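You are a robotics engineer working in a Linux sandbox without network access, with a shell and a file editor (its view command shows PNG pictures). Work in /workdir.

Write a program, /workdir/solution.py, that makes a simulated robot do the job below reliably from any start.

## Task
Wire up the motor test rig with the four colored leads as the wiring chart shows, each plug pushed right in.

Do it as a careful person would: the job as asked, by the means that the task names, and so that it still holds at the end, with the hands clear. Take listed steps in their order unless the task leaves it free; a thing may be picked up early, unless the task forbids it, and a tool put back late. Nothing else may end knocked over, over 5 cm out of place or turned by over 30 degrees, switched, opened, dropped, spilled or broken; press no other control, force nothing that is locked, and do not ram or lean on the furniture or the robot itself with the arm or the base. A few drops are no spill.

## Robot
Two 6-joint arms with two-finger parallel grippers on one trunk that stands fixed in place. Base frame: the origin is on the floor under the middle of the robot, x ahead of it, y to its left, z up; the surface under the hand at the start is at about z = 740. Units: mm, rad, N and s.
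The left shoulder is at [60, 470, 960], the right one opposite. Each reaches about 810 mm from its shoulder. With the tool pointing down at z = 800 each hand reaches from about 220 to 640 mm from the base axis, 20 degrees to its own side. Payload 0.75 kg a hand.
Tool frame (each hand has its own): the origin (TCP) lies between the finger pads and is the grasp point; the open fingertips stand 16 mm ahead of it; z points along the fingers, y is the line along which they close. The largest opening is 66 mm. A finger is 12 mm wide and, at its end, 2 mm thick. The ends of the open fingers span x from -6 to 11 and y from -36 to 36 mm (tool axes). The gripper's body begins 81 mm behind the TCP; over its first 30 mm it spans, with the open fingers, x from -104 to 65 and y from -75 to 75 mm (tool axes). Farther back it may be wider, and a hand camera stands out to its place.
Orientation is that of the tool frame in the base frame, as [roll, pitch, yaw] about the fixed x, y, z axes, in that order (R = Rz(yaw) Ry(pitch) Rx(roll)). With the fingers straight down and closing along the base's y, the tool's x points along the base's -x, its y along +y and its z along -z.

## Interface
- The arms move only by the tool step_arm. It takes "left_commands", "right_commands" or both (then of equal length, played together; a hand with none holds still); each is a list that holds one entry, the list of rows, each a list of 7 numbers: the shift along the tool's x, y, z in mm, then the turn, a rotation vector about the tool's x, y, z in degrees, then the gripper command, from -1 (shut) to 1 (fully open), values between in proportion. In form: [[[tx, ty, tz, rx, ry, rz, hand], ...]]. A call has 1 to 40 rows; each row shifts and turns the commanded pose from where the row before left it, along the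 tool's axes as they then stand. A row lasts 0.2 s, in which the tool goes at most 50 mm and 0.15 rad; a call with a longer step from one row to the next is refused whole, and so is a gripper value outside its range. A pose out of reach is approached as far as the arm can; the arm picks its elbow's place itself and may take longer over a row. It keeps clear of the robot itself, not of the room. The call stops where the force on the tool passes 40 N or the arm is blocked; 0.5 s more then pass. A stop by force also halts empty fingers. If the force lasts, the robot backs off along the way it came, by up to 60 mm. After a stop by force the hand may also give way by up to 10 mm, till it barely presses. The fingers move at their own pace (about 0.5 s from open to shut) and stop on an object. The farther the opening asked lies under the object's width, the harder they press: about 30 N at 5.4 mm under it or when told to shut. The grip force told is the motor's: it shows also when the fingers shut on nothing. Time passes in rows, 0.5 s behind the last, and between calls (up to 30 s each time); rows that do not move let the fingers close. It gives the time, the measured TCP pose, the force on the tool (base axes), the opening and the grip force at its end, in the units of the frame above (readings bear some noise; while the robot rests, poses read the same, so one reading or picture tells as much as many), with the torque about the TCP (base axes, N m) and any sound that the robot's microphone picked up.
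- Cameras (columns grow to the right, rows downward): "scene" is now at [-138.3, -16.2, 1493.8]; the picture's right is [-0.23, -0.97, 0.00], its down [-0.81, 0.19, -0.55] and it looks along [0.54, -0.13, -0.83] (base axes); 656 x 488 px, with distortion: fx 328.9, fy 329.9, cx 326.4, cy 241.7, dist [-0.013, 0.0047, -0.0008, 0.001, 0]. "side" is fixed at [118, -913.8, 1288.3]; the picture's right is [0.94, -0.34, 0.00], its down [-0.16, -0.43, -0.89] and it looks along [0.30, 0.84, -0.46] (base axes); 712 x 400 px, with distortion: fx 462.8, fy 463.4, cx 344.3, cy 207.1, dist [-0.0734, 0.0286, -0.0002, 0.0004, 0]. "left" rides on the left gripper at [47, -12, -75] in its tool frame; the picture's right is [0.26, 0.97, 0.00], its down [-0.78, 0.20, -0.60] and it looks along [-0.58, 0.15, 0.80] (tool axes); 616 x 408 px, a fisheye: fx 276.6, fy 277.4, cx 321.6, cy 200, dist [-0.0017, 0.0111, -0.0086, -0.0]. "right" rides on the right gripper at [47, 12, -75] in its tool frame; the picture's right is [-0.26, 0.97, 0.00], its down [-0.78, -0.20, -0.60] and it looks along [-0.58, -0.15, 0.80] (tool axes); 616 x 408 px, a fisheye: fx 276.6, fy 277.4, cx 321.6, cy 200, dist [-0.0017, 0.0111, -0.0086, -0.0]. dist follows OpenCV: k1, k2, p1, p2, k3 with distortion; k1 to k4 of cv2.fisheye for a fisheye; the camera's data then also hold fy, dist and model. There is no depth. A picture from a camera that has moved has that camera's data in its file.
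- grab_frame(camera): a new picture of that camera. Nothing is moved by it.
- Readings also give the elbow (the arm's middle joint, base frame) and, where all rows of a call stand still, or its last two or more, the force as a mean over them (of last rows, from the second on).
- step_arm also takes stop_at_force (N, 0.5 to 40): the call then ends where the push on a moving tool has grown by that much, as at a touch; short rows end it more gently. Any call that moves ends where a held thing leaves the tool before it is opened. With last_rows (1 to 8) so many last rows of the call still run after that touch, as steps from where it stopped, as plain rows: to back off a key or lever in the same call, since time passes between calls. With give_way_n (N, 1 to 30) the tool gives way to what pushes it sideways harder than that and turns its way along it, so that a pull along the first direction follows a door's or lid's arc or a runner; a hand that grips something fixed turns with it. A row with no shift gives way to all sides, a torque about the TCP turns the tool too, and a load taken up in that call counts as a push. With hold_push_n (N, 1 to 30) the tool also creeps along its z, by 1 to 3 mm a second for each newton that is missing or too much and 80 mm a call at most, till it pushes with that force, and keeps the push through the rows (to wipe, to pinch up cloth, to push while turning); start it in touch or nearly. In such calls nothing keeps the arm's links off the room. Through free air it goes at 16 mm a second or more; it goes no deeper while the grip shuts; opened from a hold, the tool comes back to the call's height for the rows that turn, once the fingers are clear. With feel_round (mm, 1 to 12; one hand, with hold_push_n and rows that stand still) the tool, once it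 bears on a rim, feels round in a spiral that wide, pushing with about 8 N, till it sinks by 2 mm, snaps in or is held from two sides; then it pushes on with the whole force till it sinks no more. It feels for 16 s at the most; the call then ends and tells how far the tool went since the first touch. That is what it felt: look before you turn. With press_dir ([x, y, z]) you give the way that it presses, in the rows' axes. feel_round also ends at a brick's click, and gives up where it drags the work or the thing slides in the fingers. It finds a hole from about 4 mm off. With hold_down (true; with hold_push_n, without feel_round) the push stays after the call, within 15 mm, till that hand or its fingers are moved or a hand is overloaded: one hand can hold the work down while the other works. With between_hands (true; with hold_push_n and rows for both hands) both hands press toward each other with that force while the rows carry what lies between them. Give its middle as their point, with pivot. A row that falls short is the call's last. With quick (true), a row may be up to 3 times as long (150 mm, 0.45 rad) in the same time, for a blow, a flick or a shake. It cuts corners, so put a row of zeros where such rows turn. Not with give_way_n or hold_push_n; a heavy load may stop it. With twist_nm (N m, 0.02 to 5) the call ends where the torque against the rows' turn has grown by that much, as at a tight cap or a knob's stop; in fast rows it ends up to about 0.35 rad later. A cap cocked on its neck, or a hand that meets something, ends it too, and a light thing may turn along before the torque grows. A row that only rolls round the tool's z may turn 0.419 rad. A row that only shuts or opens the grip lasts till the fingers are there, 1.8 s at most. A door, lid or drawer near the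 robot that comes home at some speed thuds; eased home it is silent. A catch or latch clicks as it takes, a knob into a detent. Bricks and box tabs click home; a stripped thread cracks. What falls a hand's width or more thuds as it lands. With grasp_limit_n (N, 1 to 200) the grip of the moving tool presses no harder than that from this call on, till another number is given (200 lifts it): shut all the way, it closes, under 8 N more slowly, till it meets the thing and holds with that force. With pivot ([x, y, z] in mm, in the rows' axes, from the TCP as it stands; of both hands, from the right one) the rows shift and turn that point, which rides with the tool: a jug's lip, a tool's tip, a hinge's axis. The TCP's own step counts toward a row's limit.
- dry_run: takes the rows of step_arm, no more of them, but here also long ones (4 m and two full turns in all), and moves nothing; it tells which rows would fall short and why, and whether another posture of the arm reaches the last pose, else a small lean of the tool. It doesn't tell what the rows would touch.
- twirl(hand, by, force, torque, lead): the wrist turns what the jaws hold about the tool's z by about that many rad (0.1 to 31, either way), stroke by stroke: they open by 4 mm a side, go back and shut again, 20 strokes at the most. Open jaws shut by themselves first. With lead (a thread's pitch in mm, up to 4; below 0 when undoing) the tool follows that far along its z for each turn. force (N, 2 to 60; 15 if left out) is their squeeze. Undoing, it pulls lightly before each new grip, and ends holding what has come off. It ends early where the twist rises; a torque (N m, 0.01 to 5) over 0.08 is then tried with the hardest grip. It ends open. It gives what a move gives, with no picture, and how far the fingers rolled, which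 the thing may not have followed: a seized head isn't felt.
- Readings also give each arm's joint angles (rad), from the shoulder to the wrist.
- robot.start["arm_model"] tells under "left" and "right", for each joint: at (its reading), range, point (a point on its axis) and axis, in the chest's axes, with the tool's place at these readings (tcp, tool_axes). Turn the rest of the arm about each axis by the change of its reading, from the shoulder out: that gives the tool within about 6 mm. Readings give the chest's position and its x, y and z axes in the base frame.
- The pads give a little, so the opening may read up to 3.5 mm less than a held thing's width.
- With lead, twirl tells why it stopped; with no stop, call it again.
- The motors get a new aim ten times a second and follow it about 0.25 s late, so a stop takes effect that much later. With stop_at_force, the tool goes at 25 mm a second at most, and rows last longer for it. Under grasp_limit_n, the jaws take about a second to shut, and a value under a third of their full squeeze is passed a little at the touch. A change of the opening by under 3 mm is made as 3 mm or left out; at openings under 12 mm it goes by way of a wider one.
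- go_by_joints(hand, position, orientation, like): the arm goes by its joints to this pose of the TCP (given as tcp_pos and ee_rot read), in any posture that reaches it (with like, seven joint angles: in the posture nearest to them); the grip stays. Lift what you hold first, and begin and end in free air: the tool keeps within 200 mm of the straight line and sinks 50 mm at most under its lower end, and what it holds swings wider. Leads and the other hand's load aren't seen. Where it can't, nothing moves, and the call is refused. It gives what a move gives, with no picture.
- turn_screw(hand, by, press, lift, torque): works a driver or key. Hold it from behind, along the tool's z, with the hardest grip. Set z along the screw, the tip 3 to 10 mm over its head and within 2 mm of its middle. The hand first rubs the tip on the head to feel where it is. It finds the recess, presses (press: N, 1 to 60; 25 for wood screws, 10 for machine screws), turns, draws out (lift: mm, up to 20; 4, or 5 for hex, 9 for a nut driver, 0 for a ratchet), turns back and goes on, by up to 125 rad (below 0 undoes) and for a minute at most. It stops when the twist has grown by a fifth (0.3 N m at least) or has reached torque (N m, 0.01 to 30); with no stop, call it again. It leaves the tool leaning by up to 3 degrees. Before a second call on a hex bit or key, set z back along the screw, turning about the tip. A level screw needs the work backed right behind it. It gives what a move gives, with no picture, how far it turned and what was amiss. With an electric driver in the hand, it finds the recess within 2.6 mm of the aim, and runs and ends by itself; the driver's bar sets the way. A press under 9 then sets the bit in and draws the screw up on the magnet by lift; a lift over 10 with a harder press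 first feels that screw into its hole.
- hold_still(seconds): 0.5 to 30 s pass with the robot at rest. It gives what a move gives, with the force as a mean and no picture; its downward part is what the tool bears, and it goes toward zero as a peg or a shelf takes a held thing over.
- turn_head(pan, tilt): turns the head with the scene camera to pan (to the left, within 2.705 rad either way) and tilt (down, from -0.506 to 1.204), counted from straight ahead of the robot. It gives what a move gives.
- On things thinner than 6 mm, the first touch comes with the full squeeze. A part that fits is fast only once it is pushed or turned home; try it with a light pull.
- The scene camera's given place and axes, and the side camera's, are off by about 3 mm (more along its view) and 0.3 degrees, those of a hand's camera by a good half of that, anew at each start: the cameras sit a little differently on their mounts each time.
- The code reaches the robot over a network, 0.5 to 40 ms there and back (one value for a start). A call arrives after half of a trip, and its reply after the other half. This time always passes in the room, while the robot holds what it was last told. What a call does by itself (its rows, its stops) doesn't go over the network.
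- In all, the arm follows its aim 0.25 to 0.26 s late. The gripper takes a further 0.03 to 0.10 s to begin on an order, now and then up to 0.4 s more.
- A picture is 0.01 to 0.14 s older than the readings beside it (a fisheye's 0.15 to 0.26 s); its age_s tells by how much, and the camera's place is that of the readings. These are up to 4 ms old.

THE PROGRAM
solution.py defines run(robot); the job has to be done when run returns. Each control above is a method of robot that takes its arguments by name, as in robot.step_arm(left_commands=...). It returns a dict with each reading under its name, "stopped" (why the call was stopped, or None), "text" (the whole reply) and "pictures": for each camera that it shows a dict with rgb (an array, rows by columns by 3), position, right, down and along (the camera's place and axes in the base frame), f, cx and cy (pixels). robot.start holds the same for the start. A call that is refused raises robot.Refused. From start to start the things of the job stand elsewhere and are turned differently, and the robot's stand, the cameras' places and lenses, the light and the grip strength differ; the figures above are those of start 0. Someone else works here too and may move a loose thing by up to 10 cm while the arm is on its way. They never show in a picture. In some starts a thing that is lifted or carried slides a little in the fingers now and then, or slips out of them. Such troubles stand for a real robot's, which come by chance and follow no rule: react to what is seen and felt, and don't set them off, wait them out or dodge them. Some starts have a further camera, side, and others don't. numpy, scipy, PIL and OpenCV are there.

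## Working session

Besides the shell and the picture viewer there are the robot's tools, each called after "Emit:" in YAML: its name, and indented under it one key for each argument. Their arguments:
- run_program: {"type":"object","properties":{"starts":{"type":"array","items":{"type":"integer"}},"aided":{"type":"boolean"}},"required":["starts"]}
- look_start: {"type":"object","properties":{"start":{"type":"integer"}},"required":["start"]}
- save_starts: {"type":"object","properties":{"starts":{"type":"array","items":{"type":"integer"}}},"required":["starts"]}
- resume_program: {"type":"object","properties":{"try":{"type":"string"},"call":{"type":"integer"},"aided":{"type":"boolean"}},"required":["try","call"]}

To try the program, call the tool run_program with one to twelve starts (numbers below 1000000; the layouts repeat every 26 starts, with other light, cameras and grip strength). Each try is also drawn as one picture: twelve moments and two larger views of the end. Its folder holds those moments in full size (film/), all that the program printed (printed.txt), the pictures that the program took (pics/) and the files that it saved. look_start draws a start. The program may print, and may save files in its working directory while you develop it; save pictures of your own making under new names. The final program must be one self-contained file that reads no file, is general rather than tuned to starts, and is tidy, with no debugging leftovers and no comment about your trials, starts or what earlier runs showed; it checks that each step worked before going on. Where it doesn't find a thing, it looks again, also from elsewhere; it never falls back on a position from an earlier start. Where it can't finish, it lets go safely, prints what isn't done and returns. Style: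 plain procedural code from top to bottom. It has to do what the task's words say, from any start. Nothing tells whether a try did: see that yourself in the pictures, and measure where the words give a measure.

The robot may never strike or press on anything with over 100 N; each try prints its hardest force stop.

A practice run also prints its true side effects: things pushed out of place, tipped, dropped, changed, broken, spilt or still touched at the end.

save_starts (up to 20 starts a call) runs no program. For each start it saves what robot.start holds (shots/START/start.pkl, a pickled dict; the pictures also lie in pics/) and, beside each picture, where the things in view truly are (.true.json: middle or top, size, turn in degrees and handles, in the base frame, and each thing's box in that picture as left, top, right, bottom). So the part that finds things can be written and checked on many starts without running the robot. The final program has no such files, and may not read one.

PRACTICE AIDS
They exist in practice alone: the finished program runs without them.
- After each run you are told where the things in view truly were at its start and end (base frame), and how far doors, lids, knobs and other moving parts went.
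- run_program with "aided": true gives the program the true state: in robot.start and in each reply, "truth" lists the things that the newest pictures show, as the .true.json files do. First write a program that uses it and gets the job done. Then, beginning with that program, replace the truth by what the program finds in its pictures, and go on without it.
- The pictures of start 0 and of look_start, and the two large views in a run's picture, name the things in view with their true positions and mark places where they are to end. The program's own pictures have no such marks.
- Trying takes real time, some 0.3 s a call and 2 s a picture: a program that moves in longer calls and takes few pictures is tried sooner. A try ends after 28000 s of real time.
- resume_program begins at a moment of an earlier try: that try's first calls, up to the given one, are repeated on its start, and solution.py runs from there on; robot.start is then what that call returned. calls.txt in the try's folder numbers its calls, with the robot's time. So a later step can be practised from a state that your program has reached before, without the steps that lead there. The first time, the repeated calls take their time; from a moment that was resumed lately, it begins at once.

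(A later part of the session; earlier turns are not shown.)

View /workdir/v/a.png

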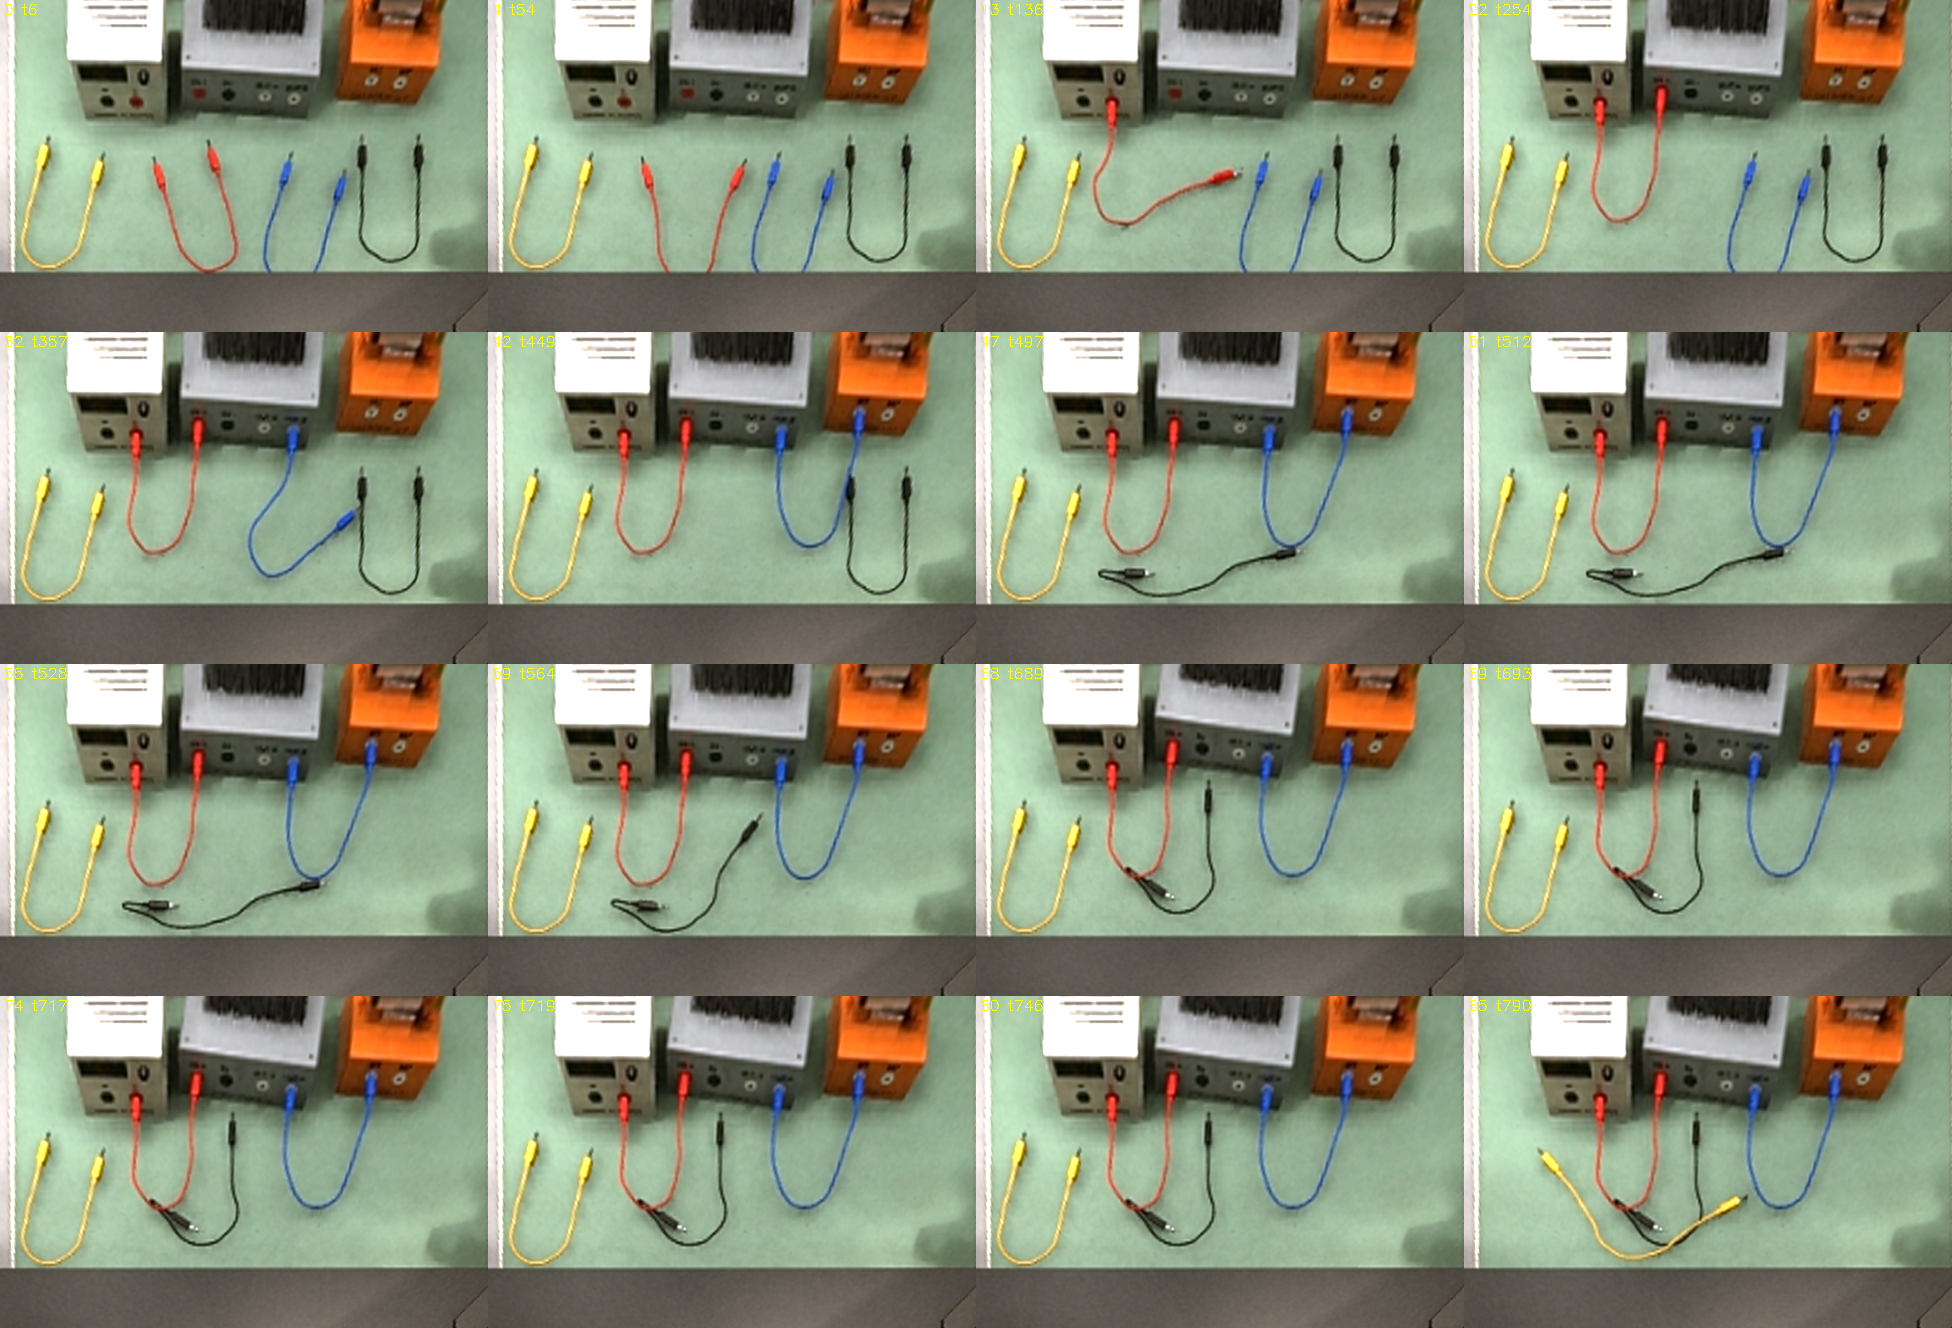

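```bash
cd /workdir && ls && wc -l src/*.py solution.py && diff -rq src src_056
```

```text
__pycache__
aim.py
aim2.pkl
aim2.py
all0.py
at.py
black.pkl
blk.py
blk2.py
blk3.py
blk4.py
blk_0.pkl
blk_1.pkl
blk_2.pkl
blk_3.pkl
blk_5.pkl
blk_6.pkl
build.py
bx.py
cam0.py
cg.py
ch.py
ch2.py
cm.py
col.py
cross0.py
crowd.py
dbg.py
e1.py
e2.py
ed.py
exp
fails.py
frfit.py
gate.py
gate2.py
gate3.py
gate3_0.pkl
gate3_1.pkl
ge.py
gp.py
gz.py
h_backup.py
hd.py
heldstat.py
hold_study.py
hq.py
hs2.pkl
hs2.py
hs3.pkl
hs3.py
hs4.py
hw.py
ins.py
kin0.py
ld.py
lib0.py
lv.py
mkres.py
mont.py
mot.py
mounts.pkl
mp.py
ms.py
ms2.py
nd.py
nt.py
nv.py
pairs.pkl
pick.py
pick2.py
pics
plan_test.py
po.py
pt.py
pv.py
rl.py
rt.py
runs
rv.py
sh.py
shots
slide.py
slide2.py
solution.py
solution_051.py
src
src_028
src_030
src_031
src_032
src_035
src_036pre
src_038
src_040
src_041
src_042
src_047
src_048
src_050
src_056
st.py
start0
strained.py
sv.py
tail.py
takes.pkl
tg.py
tg2.py
tk.py
trap.py
uh.py
v
vis.py
wb.npy
wb.py
wb1.py
wb2.py
wb3.py
wb4.py
wb5.py
   182 src/a_base.py
   236 src/b_arm.py
   494 src/c_see.py
  1004 src/d_job.py
  1926 solution.py
  3842 total
```

```bash
cd /workdir && cat src/d_job.py
```

```text
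# ---------------------------------------------------------------- overview

def survey(bot, rig):
    """Looks at the whole table with the hands out of the way; returns the view if it shows the rig."""
    for hand in HANDS:
        park(bot, rig, hand)
    pan = (0.0, 0.15, -0.15)[rig.searches % 3]
    if pan != bot.pan:
        note(bot, bot.robot.turn_head(pan=pan, tilt=0.85))
        bot.pan = pan
    TAG[0] = ('survey', dict(rig.boxes), list(rig.filled))  #D
    view = look(bot, 'scene')
    boxes = {}
    for name in BOXES:
        p, R, share = box_from_above(view, name, rig.boxes.get(name))
        if name in rig.boxes and (share < 0.7 or np.linalg.norm(p - rig.boxes[name][0]) > 8):
            p, R, share = max((p, R, share), box_from_above(view, name), key=lambda found: found[2])
        if name not in rig.boxes or share < 0.7 or np.linalg.norm(p - rig.boxes[name][0]) > 3: print(' box', name, p, round(np.degrees(heading_of(R))), round(share, 2))  #D
        if share < 0.5:
            return None
        boxes[name] = p, R
    rig.boxes, rig.at_first, rig.holds, rig.seen = boxes, rig.at_first or dict(boxes), {}, {}
    rig.map = map_table(view, rig)
    return view if rig.map else None


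def map_table(view, rig):
    """The table before the boxes as the head camera sees it; None if the mat isn't found."""
    for name, low, high in blocks_of(rig):
        hide(view, rig.boxes[name][0] + grid(*zip(low, high)) @ rig.boxes[name][1].T)
    places, colours, seen = top_view(view, np.arange(170, 640, 2.0), np.arange(-600, 600, 2.0), TABLE + PLUG_HALF)
    for name, (p, R) in rig.boxes.items():
        local = (places - p) @ R
        seen &= (local[..., 0] < -10) | (np.abs(local[..., 1]) > BOXES[name]['half'] + 35)
    maps = colour_maps(colours, seen, 2.0)
    mat = cv2.morphologyEx(maps.pop('mat').astype(np.uint8), cv2.MORPH_OPEN, np.ones((9, 9)))
    _, labels, stats, _ = cv2.connectedComponentsWithStats(cv2.morphologyEx(mat, cv2.MORPH_CLOSE, np.ones((17, 17))))
    if len(stats) < 2:
        return None
    hull = cv2.convexHull(cv2.findNonZero((labels == 1 + np.argmax(stats[1:, 4])).astype(np.uint8)))
    on_mat = cv2.fillConvexPoly(np.zeros_like(mat), hull, 1)
    # The lane is a strip of the mat that lies before the loops of the connected leads.
    lane = max(places[on_mat > 0][:, 0].min() + 50, rig.boxes['controller'][0][0] - 215)
    cables = cable_maps(colours, seen, 2.0)
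    return SimpleNamespace(places=places, likeness=maps, cables=cables, lane=lane, eye=view['p'],
                           off_mat=2 * cv2.distanceTransform(1 - on_mat, cv2.DIST_L2, 3), barred=~seen | (on_mat == 0))


def marks_near(places, marks, colour):
    """How many of the marks for a colour lie close to each place."""
    return sum(np.linalg.norm((places - mark)[..., :2], axis=-1) < 25 for other, mark in marks if other == colour)


def loose_plugs(rig, colour):
    """The likeliest loose plugs of a colour in the overview, without those looked for in vain."""
    off_mat = ramp(rig.map.off_mat, 0, 6) + ramp(rig.map.off_mat, 70, 100)
    penalty = 0.45 * off_mat + marks_near(rig.map.places, rig.in_vain, colour)
    spots = best_spots(rig.map.places, rig.map.likeness[colour], PLUG_SHAPE, len(free_sockets(rig, colour)), penalty)
    for spot in spots:
        spot.mapped_at, spot.crowding = spot.p, crowding(rig, spot)
    return [spot for spot in spots if spot.score > 0.4]


def anchor_of(rig, colour):
    """The place on the table under the rear of the lead's plug that is in, if one is."""
    for socket in rig.wiring[colour]:
        if socket in rig.filled:
            p, R = socket_pose(rig, socket)
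            return p - R @ [40, 0, SOCKET_HEIGHT - PLUG_HALF]
    return None


def tied_leads(rig, colour):
    """The other leads that have a plug in: caught by the fingers, they would drag their boxes."""
    return [other for other in TINT if other != colour and anchor_of(rig, other) is not None]


def near_anchor(rig, colour, places):
    """How surely, from 0 to 1, places on the table lie where the lead comes down from its plug that is in."""
    anchor = anchor_of(rig, colour)
    return 0 if anchor is None else ramp(np.linalg.norm(places - anchor, axis=-1), 110, 60)


def cable_spots(rig, colour, plugs):
    """Places where a lead's cable can be pinched near a loose end, each with its length from the anchor."""
    places, cables, anchor = rig.map.places, rig.map.cables, anchor_of(rig, colour)
    own = ramp(cv2.GaussianBlur(2 * cables[colour] - sum(cables.values()), (0, 0), 1), 0.05, 0.4) * ~rig.map.barred
    points = places[own > 0.5]
    if not len(points):
        return []
    ends = [anchor] if anchor is not None else [plug.p for plug in plugs] or points[:1]
    tree = cKDTree(points)
    gaps, first = tree.query(ends)
    along = np.min(dijkstra(tree.sparse_distance_matrix(tree, 25), indices=first) + gaps[:, None], 0)
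    length = np.where(np.isinf(along), cKDTree(ends).query(points)[0], along)[tree.query(places)[1]]
    penalty = 0.3 * covered(rig, places) + marks_near(places, rig.mishaps, colour)
    for plug in plugs:
        apart = np.linalg.norm(places - plug.p, axis=-1)
        penalty += apart < 42
        if anchor is not None and plug.score > SURE:
            on_tail = (apart < 95) & ((plug.p - places) @ rot_z(plug.heading)[:, 0] > 0.8 * apart)
            length = np.where(on_tail, SLACK - apart, np.minimum(length, SLACK - np.maximum(apart, 110)))
    to_end = length if anchor is None else SLACK - length
    penalty += np.abs(to_end - 55) / 300 + 0.4 * near_anchor(rig, colour, places)
    spots = best_spots(places, own.astype(np.float32), CABLE_SHAPE, 6, penalty)
    for spot in spots:
        spot.length = length[spot.cell]
    return [spot for spot in spots if spot.score > 0.1]


def crowding(rig, plug):
    """The length of cable that lies or hovers where the fingers would close around a plug."""
    near = np.linalg.norm(rig.map.places - plug.p, axis=-1) < 80
    R, sight = rot_z(plug.heading), plug.p - rig.map.eye
    local, inside = (rig.map.places[near] - plug.p) @ R, False
    for height in range(0, 37, 6):
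        along, aside, _ = (local + height * sight @ R / sight[2]).T
        inside |= (along > -24 - 0.5 * height) & (along < 12) & (np.abs(aside) < 17)
    own = (np.abs(local[:, 1]) < 11) & (local[:, 0] < 38)
    return 0.6 * np.sum(sum(rig.map.cables.values())[near] * inside * ~own)


def under_loop(rig, colour, places):
    """How surely, from 0 to 1, places on the table lie under a lead's loop once it is connected."""
    (a, A), (b, B) = (socket_pose(rig, socket) for socket in rig.wiring[colour])
    span, offset = np.linalg.norm(b - a), places - (a + b) / 2
    inside = np.minimum(span / 2 - np.abs(offset @ unit(b - a)), 170 - 0.3 * span + offset @ unit(A[:, 0] + B[:, 0]))
    return ramp(inside, -35, 5)


def covered(rig, places):
    return sum(under_loop(rig, colour, places) for colour in rig.wiring if not free_sockets(rig, colour))


def laying_cost(rig, colour):
    """For each place of the overview, how ill it suits a plug of this colour that is to be taken again."""
    clutter = np.maximum(rig.map.barred, sum(rig.map.cables.values()) - 0.7 * rig.map.cables[colour])
    overhung = covered(rig, rig.map.places) + near_anchor(rig, colour, rig.map.places)
    return 30 * cv2.blur(clutter.astype(np.float32), (35, 35)) + 4 * overhung


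def free_places(rig, colour, *near):
    """The best places for laying a plug down near the given points, and their costs."""
    places, anchor = rig.map.places[::12, ::12].reshape(-1, 3), anchor_of(rig, colour)
    way = sum(np.linalg.norm(places - point, axis=-1) for point in near)
    cost = laying_cost(rig, colour)[::12, ::12].ravel() + (way + np.abs(places[:, 1])) / 150
    if anchor is not None:
        cost += np.maximum(np.linalg.norm(places - anchor, axis=-1) - (LEAD - 75), 0) / 8
    order = np.argsort(cost)[:150]
    return places[order], cost[order]


# ---------------------------------------------------------------- planning

def grasp_pose(plug, tilt, backward=False):
    """The hand's pose with the fingertips on the table, beside the middle of a plug's body."""
    R = tool_axes(plug.heading + np.pi * backward, tilt)
    return plug.p - rot_z(plug.heading) @ [-3 if backward else 9, 0, PLUG_HALF - 1] - R @ HEEL, R


def seat_pose(p, R, tilt, roll):
    """The hand's pose around a plug that is home in the socket at p."""
    T = R @ tool_axes(0, tilt, roll)
    return p - R @ rot([roll, 0, 0]) @ [PLUG_FRONT + 9, 0, PLUG_HALF] - T @ HEEL, T


def strain(arm, rig, poses):
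    """A cost for passing close to limits or things; infinite where a pose can't be taken."""
    room = min(leeway(arm, *pose) for pose in poses)
    if room < 0:
        return np.inf
    gap = min(clearance(rig, *pose) for pose in poses)
    return np.inf if gap < 3 else 3 * ramp(room, 0.25, 0) ** 2 + 8 * ramp(gap, 16, 3) ** 2


def grasp_strain(arm, rig, plug, tilt, backward=False):
    p, R = grasp_pose(plug, tilt, backward)
    return strain(arm, rig, [(p - back * R[:, 2], R) for back in (0, 50, HOVER)] + [(p + 50 * UP, R)])


def possible_holds(bot, rig, hand):
    """The poses in which a hand can press on the controller's heat sink or lid, with their costs."""
    foot, Q = rig.boxes['controller']
    arm, side, holds = bot.arms[hand], HANDS[hand], []
    points = np.vstack([HAND_POINTS[HAND_POINTS[:, 2] < -35], WRIST_POINTS])
    spots = np.vstack([grid([72, 92], [0, 25, 48], [BOXES['controller']['height']]),
                       grid([24], [25, 50, 80], [BOXES['controller']['top']])])
    for (x, y, z), heading, tilt, spin in itertools.product(spots, np.radians(range(-90, 16, 15)),
                                                            (0.3, 0.55, 0.75, 0.9, 1.0), (-1, -0.5, 0, 0.5, 1)):
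        T = tool_axes(side * heading, tilt) @ rot_z(spin)
        p = foot + Q @ [x, side * y, z] - T @ [2.5, 0, 17]
        room = min(leeway(arm, p + height * UP, T) for height in (0, -20, 45))
        gap = clearance(rig, p, T, points) if room > 0.08 else 0
        if gap > 10:
            cost = y / 60 + tilt + 0.3 * abs(spin) + 2 * ramp(room, 0.3, 0.08) ** 2 + 2 * ramp(gap, 30, 10) ** 2
            holds.append(SimpleNamespace(cost=cost, p=p, R=T, body=body_of(arm, p, T)[::2]))
    return sorted(holds, key=lambda hold: hold.cost)


def best_hold(bot, rig, hand, busy_pose, least_gap):
    """The cost of the best hold that keeps clear of the other arm in its pose, and that hold."""
    if hand not in rig.holds:
        rig.holds[hand] = possible_holds(bot, rig, hand)
    busy, best = cKDTree(body_of(bot.arms[OTHER[hand]], *busy_pose)), (np.inf, None)
    for hold in rig.holds[hand]:
        if hold.cost >= best[0]:
            break
        gap = busy.query(hold.body, distance_upper_bound=75)[0].min()
        cost = hold.cost + 4 * ramp(gap, 75, 35) ** 2
        if gap > least_gap and cost < best[0]:
            best = cost, hold
            hold.gap = gap  #D
    return best


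def ways_to_plug_in(bot, rig, socket):
    """For each hand and tilt of the fingers that will do at a socket: the cost and the best roll."""
    p, R = socket_pose(rig, socket)
    ways, drift = {}, np.linalg.norm(rig.boxes['controller'][0] - rig.at_first['controller'][0])
    for hand, tilt in itertools.product(HANDS, (0.25, 0.35, 0.45, 0.55, 0.62)):
        best = np.inf, 0
        for roll in (0, 0.15, -0.15, 0.3, -0.3, 0.45, -0.45):
            home, T = seat_pose(p, R, tilt, roll)
            poses = [(home - back * R[:, 0], T) for back in (0, 40, 88)] + [(p + R @ OVER_SOCKET, T)]
            cost = strain(bot.arms[hand], rig, poses) + 3 * abs(roll) + 6 * abs(tilt - 0.42)
            if socket[0] == 'controller' and cost < best[0]:
                # The controller is light: unheld, it gives way, above all to a push near its ends.
                unheld = (7.5 if abs(socket_offset(socket)[1]) > 50 else 4) + drift / 4
                cost += min(0.4 * best_hold(bot, rig, OTHER[hand], (home, T), 36)[0], unheld)
            best = min(best, (cost, roll))
        if best[0] < np.inf:
            ways[hand, tilt] = best
    return ways


def make_move(cost, target, hand, tilt, backward, socket=None, roll=0.0, lay_at=None):
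    return SimpleNamespace(cost=cost, target=target, hand=hand, tilt=tilt, backward=backward,
                           socket=socket, roll=roll, lay_at=lay_at)


def easiest_grasps(bot, rig, target):
    grasps = sorted((grasp_strain(bot.arms[hand], rig, target, tilt, backward) + 2 * abs(tilt - 0.25) + backward,
                     hand, tilt, backward)
                    for hand, tilt, backward in itertools.product(HANDS, (0, 0.12, 0.25, 0.4, 0.55), (False, True)))
    return [grasp for grasp in grasps if grasp[0] < np.inf][:4]


def plan_direct(bot, rig, plug, socket, ways):
    """The easiest way to take a plug from where it lies right to a socket; its cost is infinite if there is none."""
    best = make_move(np.inf, plug, None, 0, False)
    for (hand, tilt), (cost, roll) in sorted(ways.items(), key=lambda way: way[1]):
        if cost < best.cost:
            cost += grasp_strain(bot.arms[hand], rig, plug, tilt)
            best = make_move(cost, plug, hand, tilt, False, socket, roll) if cost < best.cost else best
    return best


def plan_relay(bot, rig, colour, plug, socket, ways):
    """The easiest way to lay a plug on a free place from which it can go right to a socket."""
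    grasps = easiest_grasps(bot, rig, plug)
    places, cost = free_places(rig, colour, plug.p, socket_pose(rig, socket)[0])

    @functools.cache
    def onward(k, steps):
        laid = SimpleNamespace(p=places[k], heading=np.radians(15 * steps))
        return min(plan_direct(bot, rig, laid, socket, ways).cost, 16)

    best, least = make_move(np.inf, plug, None, 0, False), np.inf
    for k in range(len(places)):
        if not grasps or cost[k] + grasps[0][0] + min(ways.values())[0] > least:
            break
        # Let go, the plug springs most of the way round to where its cable trails.
        trailing = np.arctan2(*(places[k] - plug.p + 100 * rot_z(plug.heading)[:, 0])[1::-1])
        for heading in np.radians(range(-90, 91, 30)):
            laid = SimpleNamespace(p=places[k], heading=heading)
            bend = wrap(trailing - heading)
            second = np.mean([onward(k, round((heading + 0.6 * bend) / np.radians(15)) + d) for d in (-1, 1)])
            if second < 16 and cost[k] + grasps[0][0] + second < least:
                first, *grasp = min((grasp[0] + grasp_strain(bot.arms[grasp[1]], rig, laid, *grasp[2:]), *grasp[1:])
                                    for grasp in grasps)
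                total = cost[k] + first + second + 0.3 * bend ** 2
                if total < least:
                    best, least = make_move(first + second, plug, *grasp, socket, lay_at=laid), total
    return best


def plan_move(bot, rig, colour, plugs, ways):
    """What to do next with a lead: a plug, the hand that takes it and where it goes; None if nothing will do."""
< truncated lines 290-684 >
... first = pin_place(bot, job)[0]
    inside = min(first + 3.5, 8.5)
    for push in (5, 7, 7, 9, 9):
        if first < -3 or pin_place(bot, job)[0] > inside or not rock(bot, job, push):
            break
    depth, *aside = pin_place(bot, job)
    return depth > inside and np.linalg.norm(aside) < 6


def draw_back(bot, job):
    now, *aside = pin_place(bot, job)
    for depth in (now, now - 4, now - 9, min(now - 12, -22)):
        nudge(bot, job.hand, *pin_pose(job, depth, aside, yaw=job.yaw), free=False)


def hold_controller(bot, rig, job):
    """Presses with the other hand's shut fingers on top of the controller, if it can; returns the hold."""
    hand, (p, T) = OTHER[job.hand], measured(bot, job.hand)
    arm, hold = bot.arms[hand], best_hold(bot, rig, hand, (p + 8 * job.axes[:, 0], T), 29)[1]
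    if hold:
        arm.grip = -0.9
        if travel(bot, rig, hand, hold.p + 45 * UP, hold.R) and touch_down(bot, hand, hold.p, hold.R, 16):
            for force in (12, 21):
                send(bot, hand, [pressing(arm, *measured(bot, hand), -force * UP)], still=2, step=5)
        print('   hold', round(hold.cost, 1), round(min(hold.gap, 99)), measured(bot, hand)[0] - hold.p, force_on(bot, hand), round(np.arccos(-hold.R[2, 2]), 2))  #D
    return hold


def push_home(bot, job, box_held):
    """Pushes the plug, harder whenever it sticks, till it snaps or the box gives way; True if it snapped."""
    push, catch = 7, np.inf
    for _ in range(18):
        depth = pin_place(bot, job)[0]
        if push >= 9 and catch == np.inf:
            catch = np.clip(depth + 1, 12, 17)
        slide = max(depth - catch, 0)
        if not box_held and push >= 9:   # a sliding box turns away from the push
            job.yaw = -np.sign(socket_offset(job.socket)[1]) * (0.009 + 0.008 * slide)
        if bot.snaps > job.snaps or slide > 12 or push > 25 or not rock(bot, job, push):
            break
        push += 2 * (pin_place(bot, job)[0] < depth + 1)
    ease_off(bot, job.hand)
    return bot.snaps > job.snaps


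def pull_out(bot, job):
    """Rocks a plug back out of its socket; False if it stays in."""
    outside, pops = pin_place(bot, job)[0] - 8, bot.pops
    for pull in (5, 7, 9, 9, 11, 11, 11, 13):
        if not (holds_plug(bot, job.hand) and rock(bot, job, -pull)):
            break
        # While the pull lasts, the pin is still in and it is the box that has come along.
        if pin_place(bot, job)[0] < outside and force_on(bot, job.hand) @ job.axes[:, 0] < 3:
            draw_back(bot, job)
            bot.pops = pops
            return True
        job.yaw *= 0.75
    ease_off(bot, job.hand)
    return False


def seat_plug(bot, rig, job):
    """Pushes a plug whose pin has entered home, or else takes it out again; True if it is left in."""
    hold = job.socket[0] == 'controller' and bot.snaps == job.snaps and hold_controller(bot, rig, job)
    left_in = push_home(bot, job, bool(hold)) or not pull_out(bot, job)
    job.pushes_left -= 2 if job.socket[0] == 'controller' and not hold else 1   # unheld, it would only slide on
    if hold:
        nudge(bot, OTHER[job.hand], hold.p + 45 * UP, hold.R, free=False)
        park(bot, rig, OTHER[job.hand])
    return left_in


def make_job(bot, colour, socket, hand, tilt, roll, held=None):
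    return SimpleNamespace(colour=colour, socket=socket, hand=hand, tilt=tilt, roll=roll, held=held,
                           hole=None, R=None, axes=None, aim=np.zeros(2), yaw=0.0, snaps=bot.snaps, pushes_left=2)


def face_socket(bot, rig, job):
    """Finds the socket from above and lowers the held plug before it."""
    if not (find_socket(bot, rig, job) and holds_plug(bot, job.hand)):
        return False
    p, T = pin_pose(job, -80, (-14 * HANDS[job.hand], 0))
    return send(bot, job.hand, [(p + 70 * UP, T), (p, T)])


def plug_in(bot, rig, job):
    """Carries the held plug to its socket and pushes it home; True if it is left in."""
    aims, stage = [(0, 0), (0, 0.6), (0, -0.6), (0, 0), (0.8, 0.2), (-0.8, 0.2), (0, 1.2), (0, -1.2)], 0
    while aims and job.pushes_left > 0:
        job.aim, job.yaw = np.array(aims[0], float), 0.0
        if stage == 0 and not face_socket(bot, rig, job):
            return False
        if not line_up(bot, rig, job, stage):
            draw_back(bot, job)
            return False
        if not feed_pin(bot, job):
            draw_back(bot, job)
            aims = aims[1:]
            stage = 0 if len(aims) % 3 == 2 else 2
        elif seat_plug(bot, rig, job):
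            return True
        else:
            stage = 0
    return False


def release(bot, rig, job, left_in):
    """Lets go of a plug in its socket and checks it, or else lays it down; True if it is home."""
    if not left_in:
        print('RESULT not in', holds_plug(bot, job.hand))  #D
        rig.missed, (hole, R) = job, socket_pose(rig, job.socket)
        near = hole - 130 * R[:, 0]
        places = [SimpleNamespace(p=p, heading=heading_of(R)) for p in free_places(rig, job.colour, near, near)[0]]
        place = min(places[:40], key=lambda place: max(grasp_strain(bot.arms[job.hand], rig, place, job.tilt), 2))
        if holds_plug(bot, job.hand):
            lay_down(bot, rig, job.hand, *grasp_pose(place, job.tilt))
        else:
            let_go(bot, job.hand)
        return False
    rig.filled.append(job.socket)
    let_go(bot, job.hand)
    gap, share = gap_of(bot, rig, job)
    home = bot.snaps > job.snaps and not stands_out(gap, share)
    if not home:
        rig.doubts.append(job.socket)
    print('RESULT', 'in' if home else 'doubt', job.socket[1])  #D
    return home


def gap_of(bot, rig, job):
    """How far the plug stands out of its socket, and how well it is seen."""
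    view = find_socket(bot, rig, job)
    if not view:
        return np.inf, 0
    TAG[0] = LOG[-1]['tag'] = ('check', job.colour, job.socket, rig.boxes[job.socket[0]])  #D
    gap, share = gap_at_socket(view, job.colour, *socket_in(job, view))
    print('   check', job.socket[1], 'gap', round(gap, 1), round(share, 2))  #D
    return gap, share


def take_again(bot, job, gap):
    """Grips a plug that stands out of its socket by gap; True if it is held."""
    middle = np.array([-gap - PLUG_FRONT, 0, 0])
    p, T = seat_pose(np.array([-gap, 0, 0]), np.eye(3), job.tilt, job.roll)
    if not settle(bot, job.hand, *at_socket(job, p - 40 * T[:, 2], T), 3):
        return False
    view = look(bot, job.hand)
    hole, R = socket_in(job, view)
    LOG[-1]['tag'] = ('again', job.colour, job.socket, hole, R, (hole + R @ middle, R))  #D
    hole, R, share = socket_from_hand(view, job.socket, hole, R, (hole + R @ middle, R), 8)
    print('   again', round(share, 2))  #D
    if share < 0.3:
        return False
    note_socket(job, view, hole, R)
    if all(settle(bot, job.hand, *at_socket(job, p - back * T[:, 2], T)) for back in (18, 0)):
        set_fingers(bot, job.hand, 0)
    job.held = (middle - p) @ T, T.T
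    job.aim = pin_place(bot, job)[1:]
    return holds_plug(bot, job.hand)


def look_at_plug(bot, rig, socket):
    """Looks at a plug that is in, from up to three sides; returns a job for it, its gap and how well it is seen."""
    colour = next(colour for colour in rig.wiring if socket in rig.wiring[colour])
    rig.filled.remove(socket)
    ways = sorted(ways_to_plug_in(bot, rig, socket).items(), key=lambda way: way[1])
    rig.filled.append(socket)
    job, gap, share = None, np.inf, 0
    for (hand, tilt), (_, roll) in ways[:3]:
        park(bot, rig, OTHER[hand])
        bot.arms[hand].grip = OPEN / 33 - 1
        job = make_job(bot, colour, socket, hand, tilt, roll)
        gap, share = gap_of(bot, rig, job)
        if share > 0.35:
            break
    return job, gap, share


def stands_out(gap, share):
    return gap > 3.5 and share > 0.6


def inspect(bot, rig, socket):
    """Looks closely at a socket that is in doubt; a plug in it that isn't seen to be home is put in afresh."""
    rig.doubts.remove(socket)
    rig.inspections[socket] += 1
    job, gap, share = look_at_plug(bot, rig, socket)
    if gap == np.inf:
        rig.doubts.append(socket)
    # Before its black disc, a black plug can't be seen to be home.
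    elif share < 0.6 or gap > 2.5 or job.colour == 'black':
        rig.filled.remove(socket)
        seen = share > 0.35 and gap < 11
        if take_again(bot, job, gap if seen else 5):
            left_in = plug_in(bot, rig, job) if pull_out(bot, job) else seat_plug(bot, rig, job)
        else:   # fingers that shut on nothing show that the socket is empty
            left_in = seen and bot.reply[job.hand + '_opening'] > 3
        release(bot, rig, job, left_in)


# ---------------------------------------------------------------- the job

def move_a_plug(bot, rig, colour, plugs):
    """Puts one of a lead's plugs into a socket, or lays it where that can be done from; True if it worked."""
    sockets = free_sockets(rig, colour)
    way, farthest = max((np.linalg.norm(plug.p - socket_pose(rig, s)[0]), s) for plug in plugs for s in sockets)
    # A lead from afar goes to its farthest socket first, which draws its other end along.
    from_afar = len(sockets) == 2 and way > LEAD + 35
    move = approach(bot, rig, colour, plugs, [farthest] if from_afar else sockets)
    if not move:
        print('RESULT no approach')  #D
        return False
    held = take(bot, rig, colour, move)
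    if not held:
        print('RESULT not taken')  #D
        rig.mishaps.append((colour, move.mapped_at))
        if bot.arms[move.hand].grip < -0.9:
            let_go(bot, move.hand)
        return False
    if move.lay_at:
        print('RESULT relay')  #D
        rig.relays[colour] += 1
        return lay_down(bot, rig, move.hand, *grasp_pose(move.lay_at, move.tilt, move.backward))
    job = make_job(bot, colour, move.socket, move.hand, move.tilt, move.roll, held)
    left_in = (not from_afar or draw_along(bot, rig, move)) and plug_in(bot, rig, job)
    rig.relays[colour] = rig.tugs[colour] = 0
    return release(bot, rig, job, left_in)


def advance_a_lead(bot, rig):
    """Takes the next step with one of the leads that aren't connected yet."""
    loose = {colour: loose_plugs(rig, colour) for colour in rig.wiring if free_sockets(rig, colour)}
    job, rig.missed = rig.missed, None
    if job and rig.inspections[job.socket] < 2:
        # A plug that didn't go home and isn't back on the table may be stuck in the socket.
        if sum(plug.score > SURE for plug in loose[job.colour]) < len(free_sockets(rig, job.colour)):
            rig.filled.append(job.socket)
            rig.doubts.append(job.socket)
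            return
    colour = rig.in_the_way if rig.in_the_way in loose else choose_lead(rig, loose)
    rig.in_the_way, filled = None, len(rig.filled)
    print('==', colour, round(bot.reply['t']), [(s.p[:2], round(np.degrees(s.heading)), round(float(s.score), 2)) for s in loose[colour]])  #D
    if any(may_take(rig, colour, plug) for plug in loose[colour]):
        worked = changed = move_a_plug(bot, rig, colour, loose[colour])
    elif not loose[colour] and rig.searches % 2 == 0:
        rig.searches += 1
        return
    else:
        worked = tug(bot, rig, colour, loose[colour])
        rig.tugs[colour] += 1
        rig.searches += rig.searches % 2
        changed = worked or rig.tugs[colour] % 3 == 0
    rig.failures[colour] += not worked
    stirred = list(TINT) if len(rig.filled) > filled else [colour] * changed
    rig.in_vain = [mark for mark in rig.in_vain if mark[0] not in stirred]
    rig.mishaps = [mark for mark in rig.mishaps if mark[0] not in stirred]


def wire_up(bot, rig):
    """Works till every plug is in and has been heard or seen to be home; True if it got there."""
    for _ in range(80):
        view = survey(bot, rig)
        rig.wiring = rig.wiring or (view and read_chart(view, rig))
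        due = [socket for socket in rig.doubts if rig.inspections[socket] < 4]
        if not (view and rig.wiring):
            rig.searches += 1
        elif due:
            print('== inspect', due[0], round(bot.reply['t']))  #D
            inspect(bot, rig, due[0])
        elif len(rig.filled) < len(SOCKETS):
            advance_a_lead(bot, rig)
            if sum(rig.failures.values()) > 20: break  #D
        elif rig.doubts:
            return False
        elif bot.pops:   # some plug has come loose since it snapped
            rig.doubts, bot.pops = list(SOCKETS), 0
        else:
            print('== final', round(bot.reply['t']))  #D
            rig.doubts = [socket for socket in SOCKETS if stands_out(*look_at_plug(bot, rig, socket)[1:])]
            if not (rig.doubts or bot.pops):
                return True
    return False


def truth(bot, job):  #D
    tcp, T = np.array(bot.reply[job.hand + '_tcp_pos']), bot.reply.get('truth', [])  #D
    P = [x for x in T if x['name'] == job.colour + ' plug' and np.linalg.norm(x['centre'] - tcp) < 40]  #D
    B = [x for x in T if x['name'] == {'supply': 'bench supply', 'controller': 'speed controller', 'motor': 'motor stand'}[job.socket[0]]]  #D
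    if not P: return ''  #D
    P = P[0]; yaw = (P['yaw'] + 180) % 180 - 90; tilt = P['tilt'] - 90  #D
    if not B: return 'T ? %s %d %d' % (np.array(P['centre'], int), yaw, tilt)  #D
    B = B[0]; Q = rot_z(np.radians(B['yaw'] + 90))  #D
    hole = np.array([*B['centre'][:2], 740.]) - (59.5 if job.socket[0] == 'supply' else 65) * Q[:, 0] + Q @ socket_offset(job.socket)  #D
    return 'T %s y%d p%d box%s%d' % ((P['centre'] + rot_z(np.radians(yaw)) @ rot_y(-np.radians(tilt)) @ [30, 0, 0] - hole) @ Q, yaw - B['yaw'] - 90, tilt, np.array(B['centre'][:2], int), B['yaw'] + 90)  #D
  #D
  #D
def run(robot):
    bot = SimpleNamespace(robot=robot, reply=robot.start, pan=None, snaps=0, pops=0,
                          arms={hand: make_arm(robot.start, hand) for hand in HANDS})
    for hand, arm in bot.arms.items():
        arm.command = measured(bot, hand)
        arm.camera = camera_mount(bot, hand, robot.start['pictures'][hand])
    rig = SimpleNamespace(boxes={}, at_first={}, seen={}, map=None, holds={}, wiring=None, filled=[], doubts=[],
                          searches=0, in_the_way=None, missed=None, in_vain=[], mishaps=[], relays=Counter(),
                          tugs=Counter(), failures=Counter(), inspections=Counter())
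    try:
        done = wire_up(bot, rig)
    except robot.Refused as refusal:
        print('The robot refused a move:', refusal)
        done = False
    for hand in HANDS:
        if holds_plug(bot, hand):
            let_go(bot, hand)
        park(bot, rig, hand)
    if done:
        print('All eight plugs are home.')
    elif not rig.wiring:
        print('Not done: the rig or its chart was not found.')
    else:
        left = [' '.join(s) for s in SOCKETS if s not in rig.filled or s in rig.doubts]
        print('Not done:', ', '.join(left) or 'the last check of the plugs')
```

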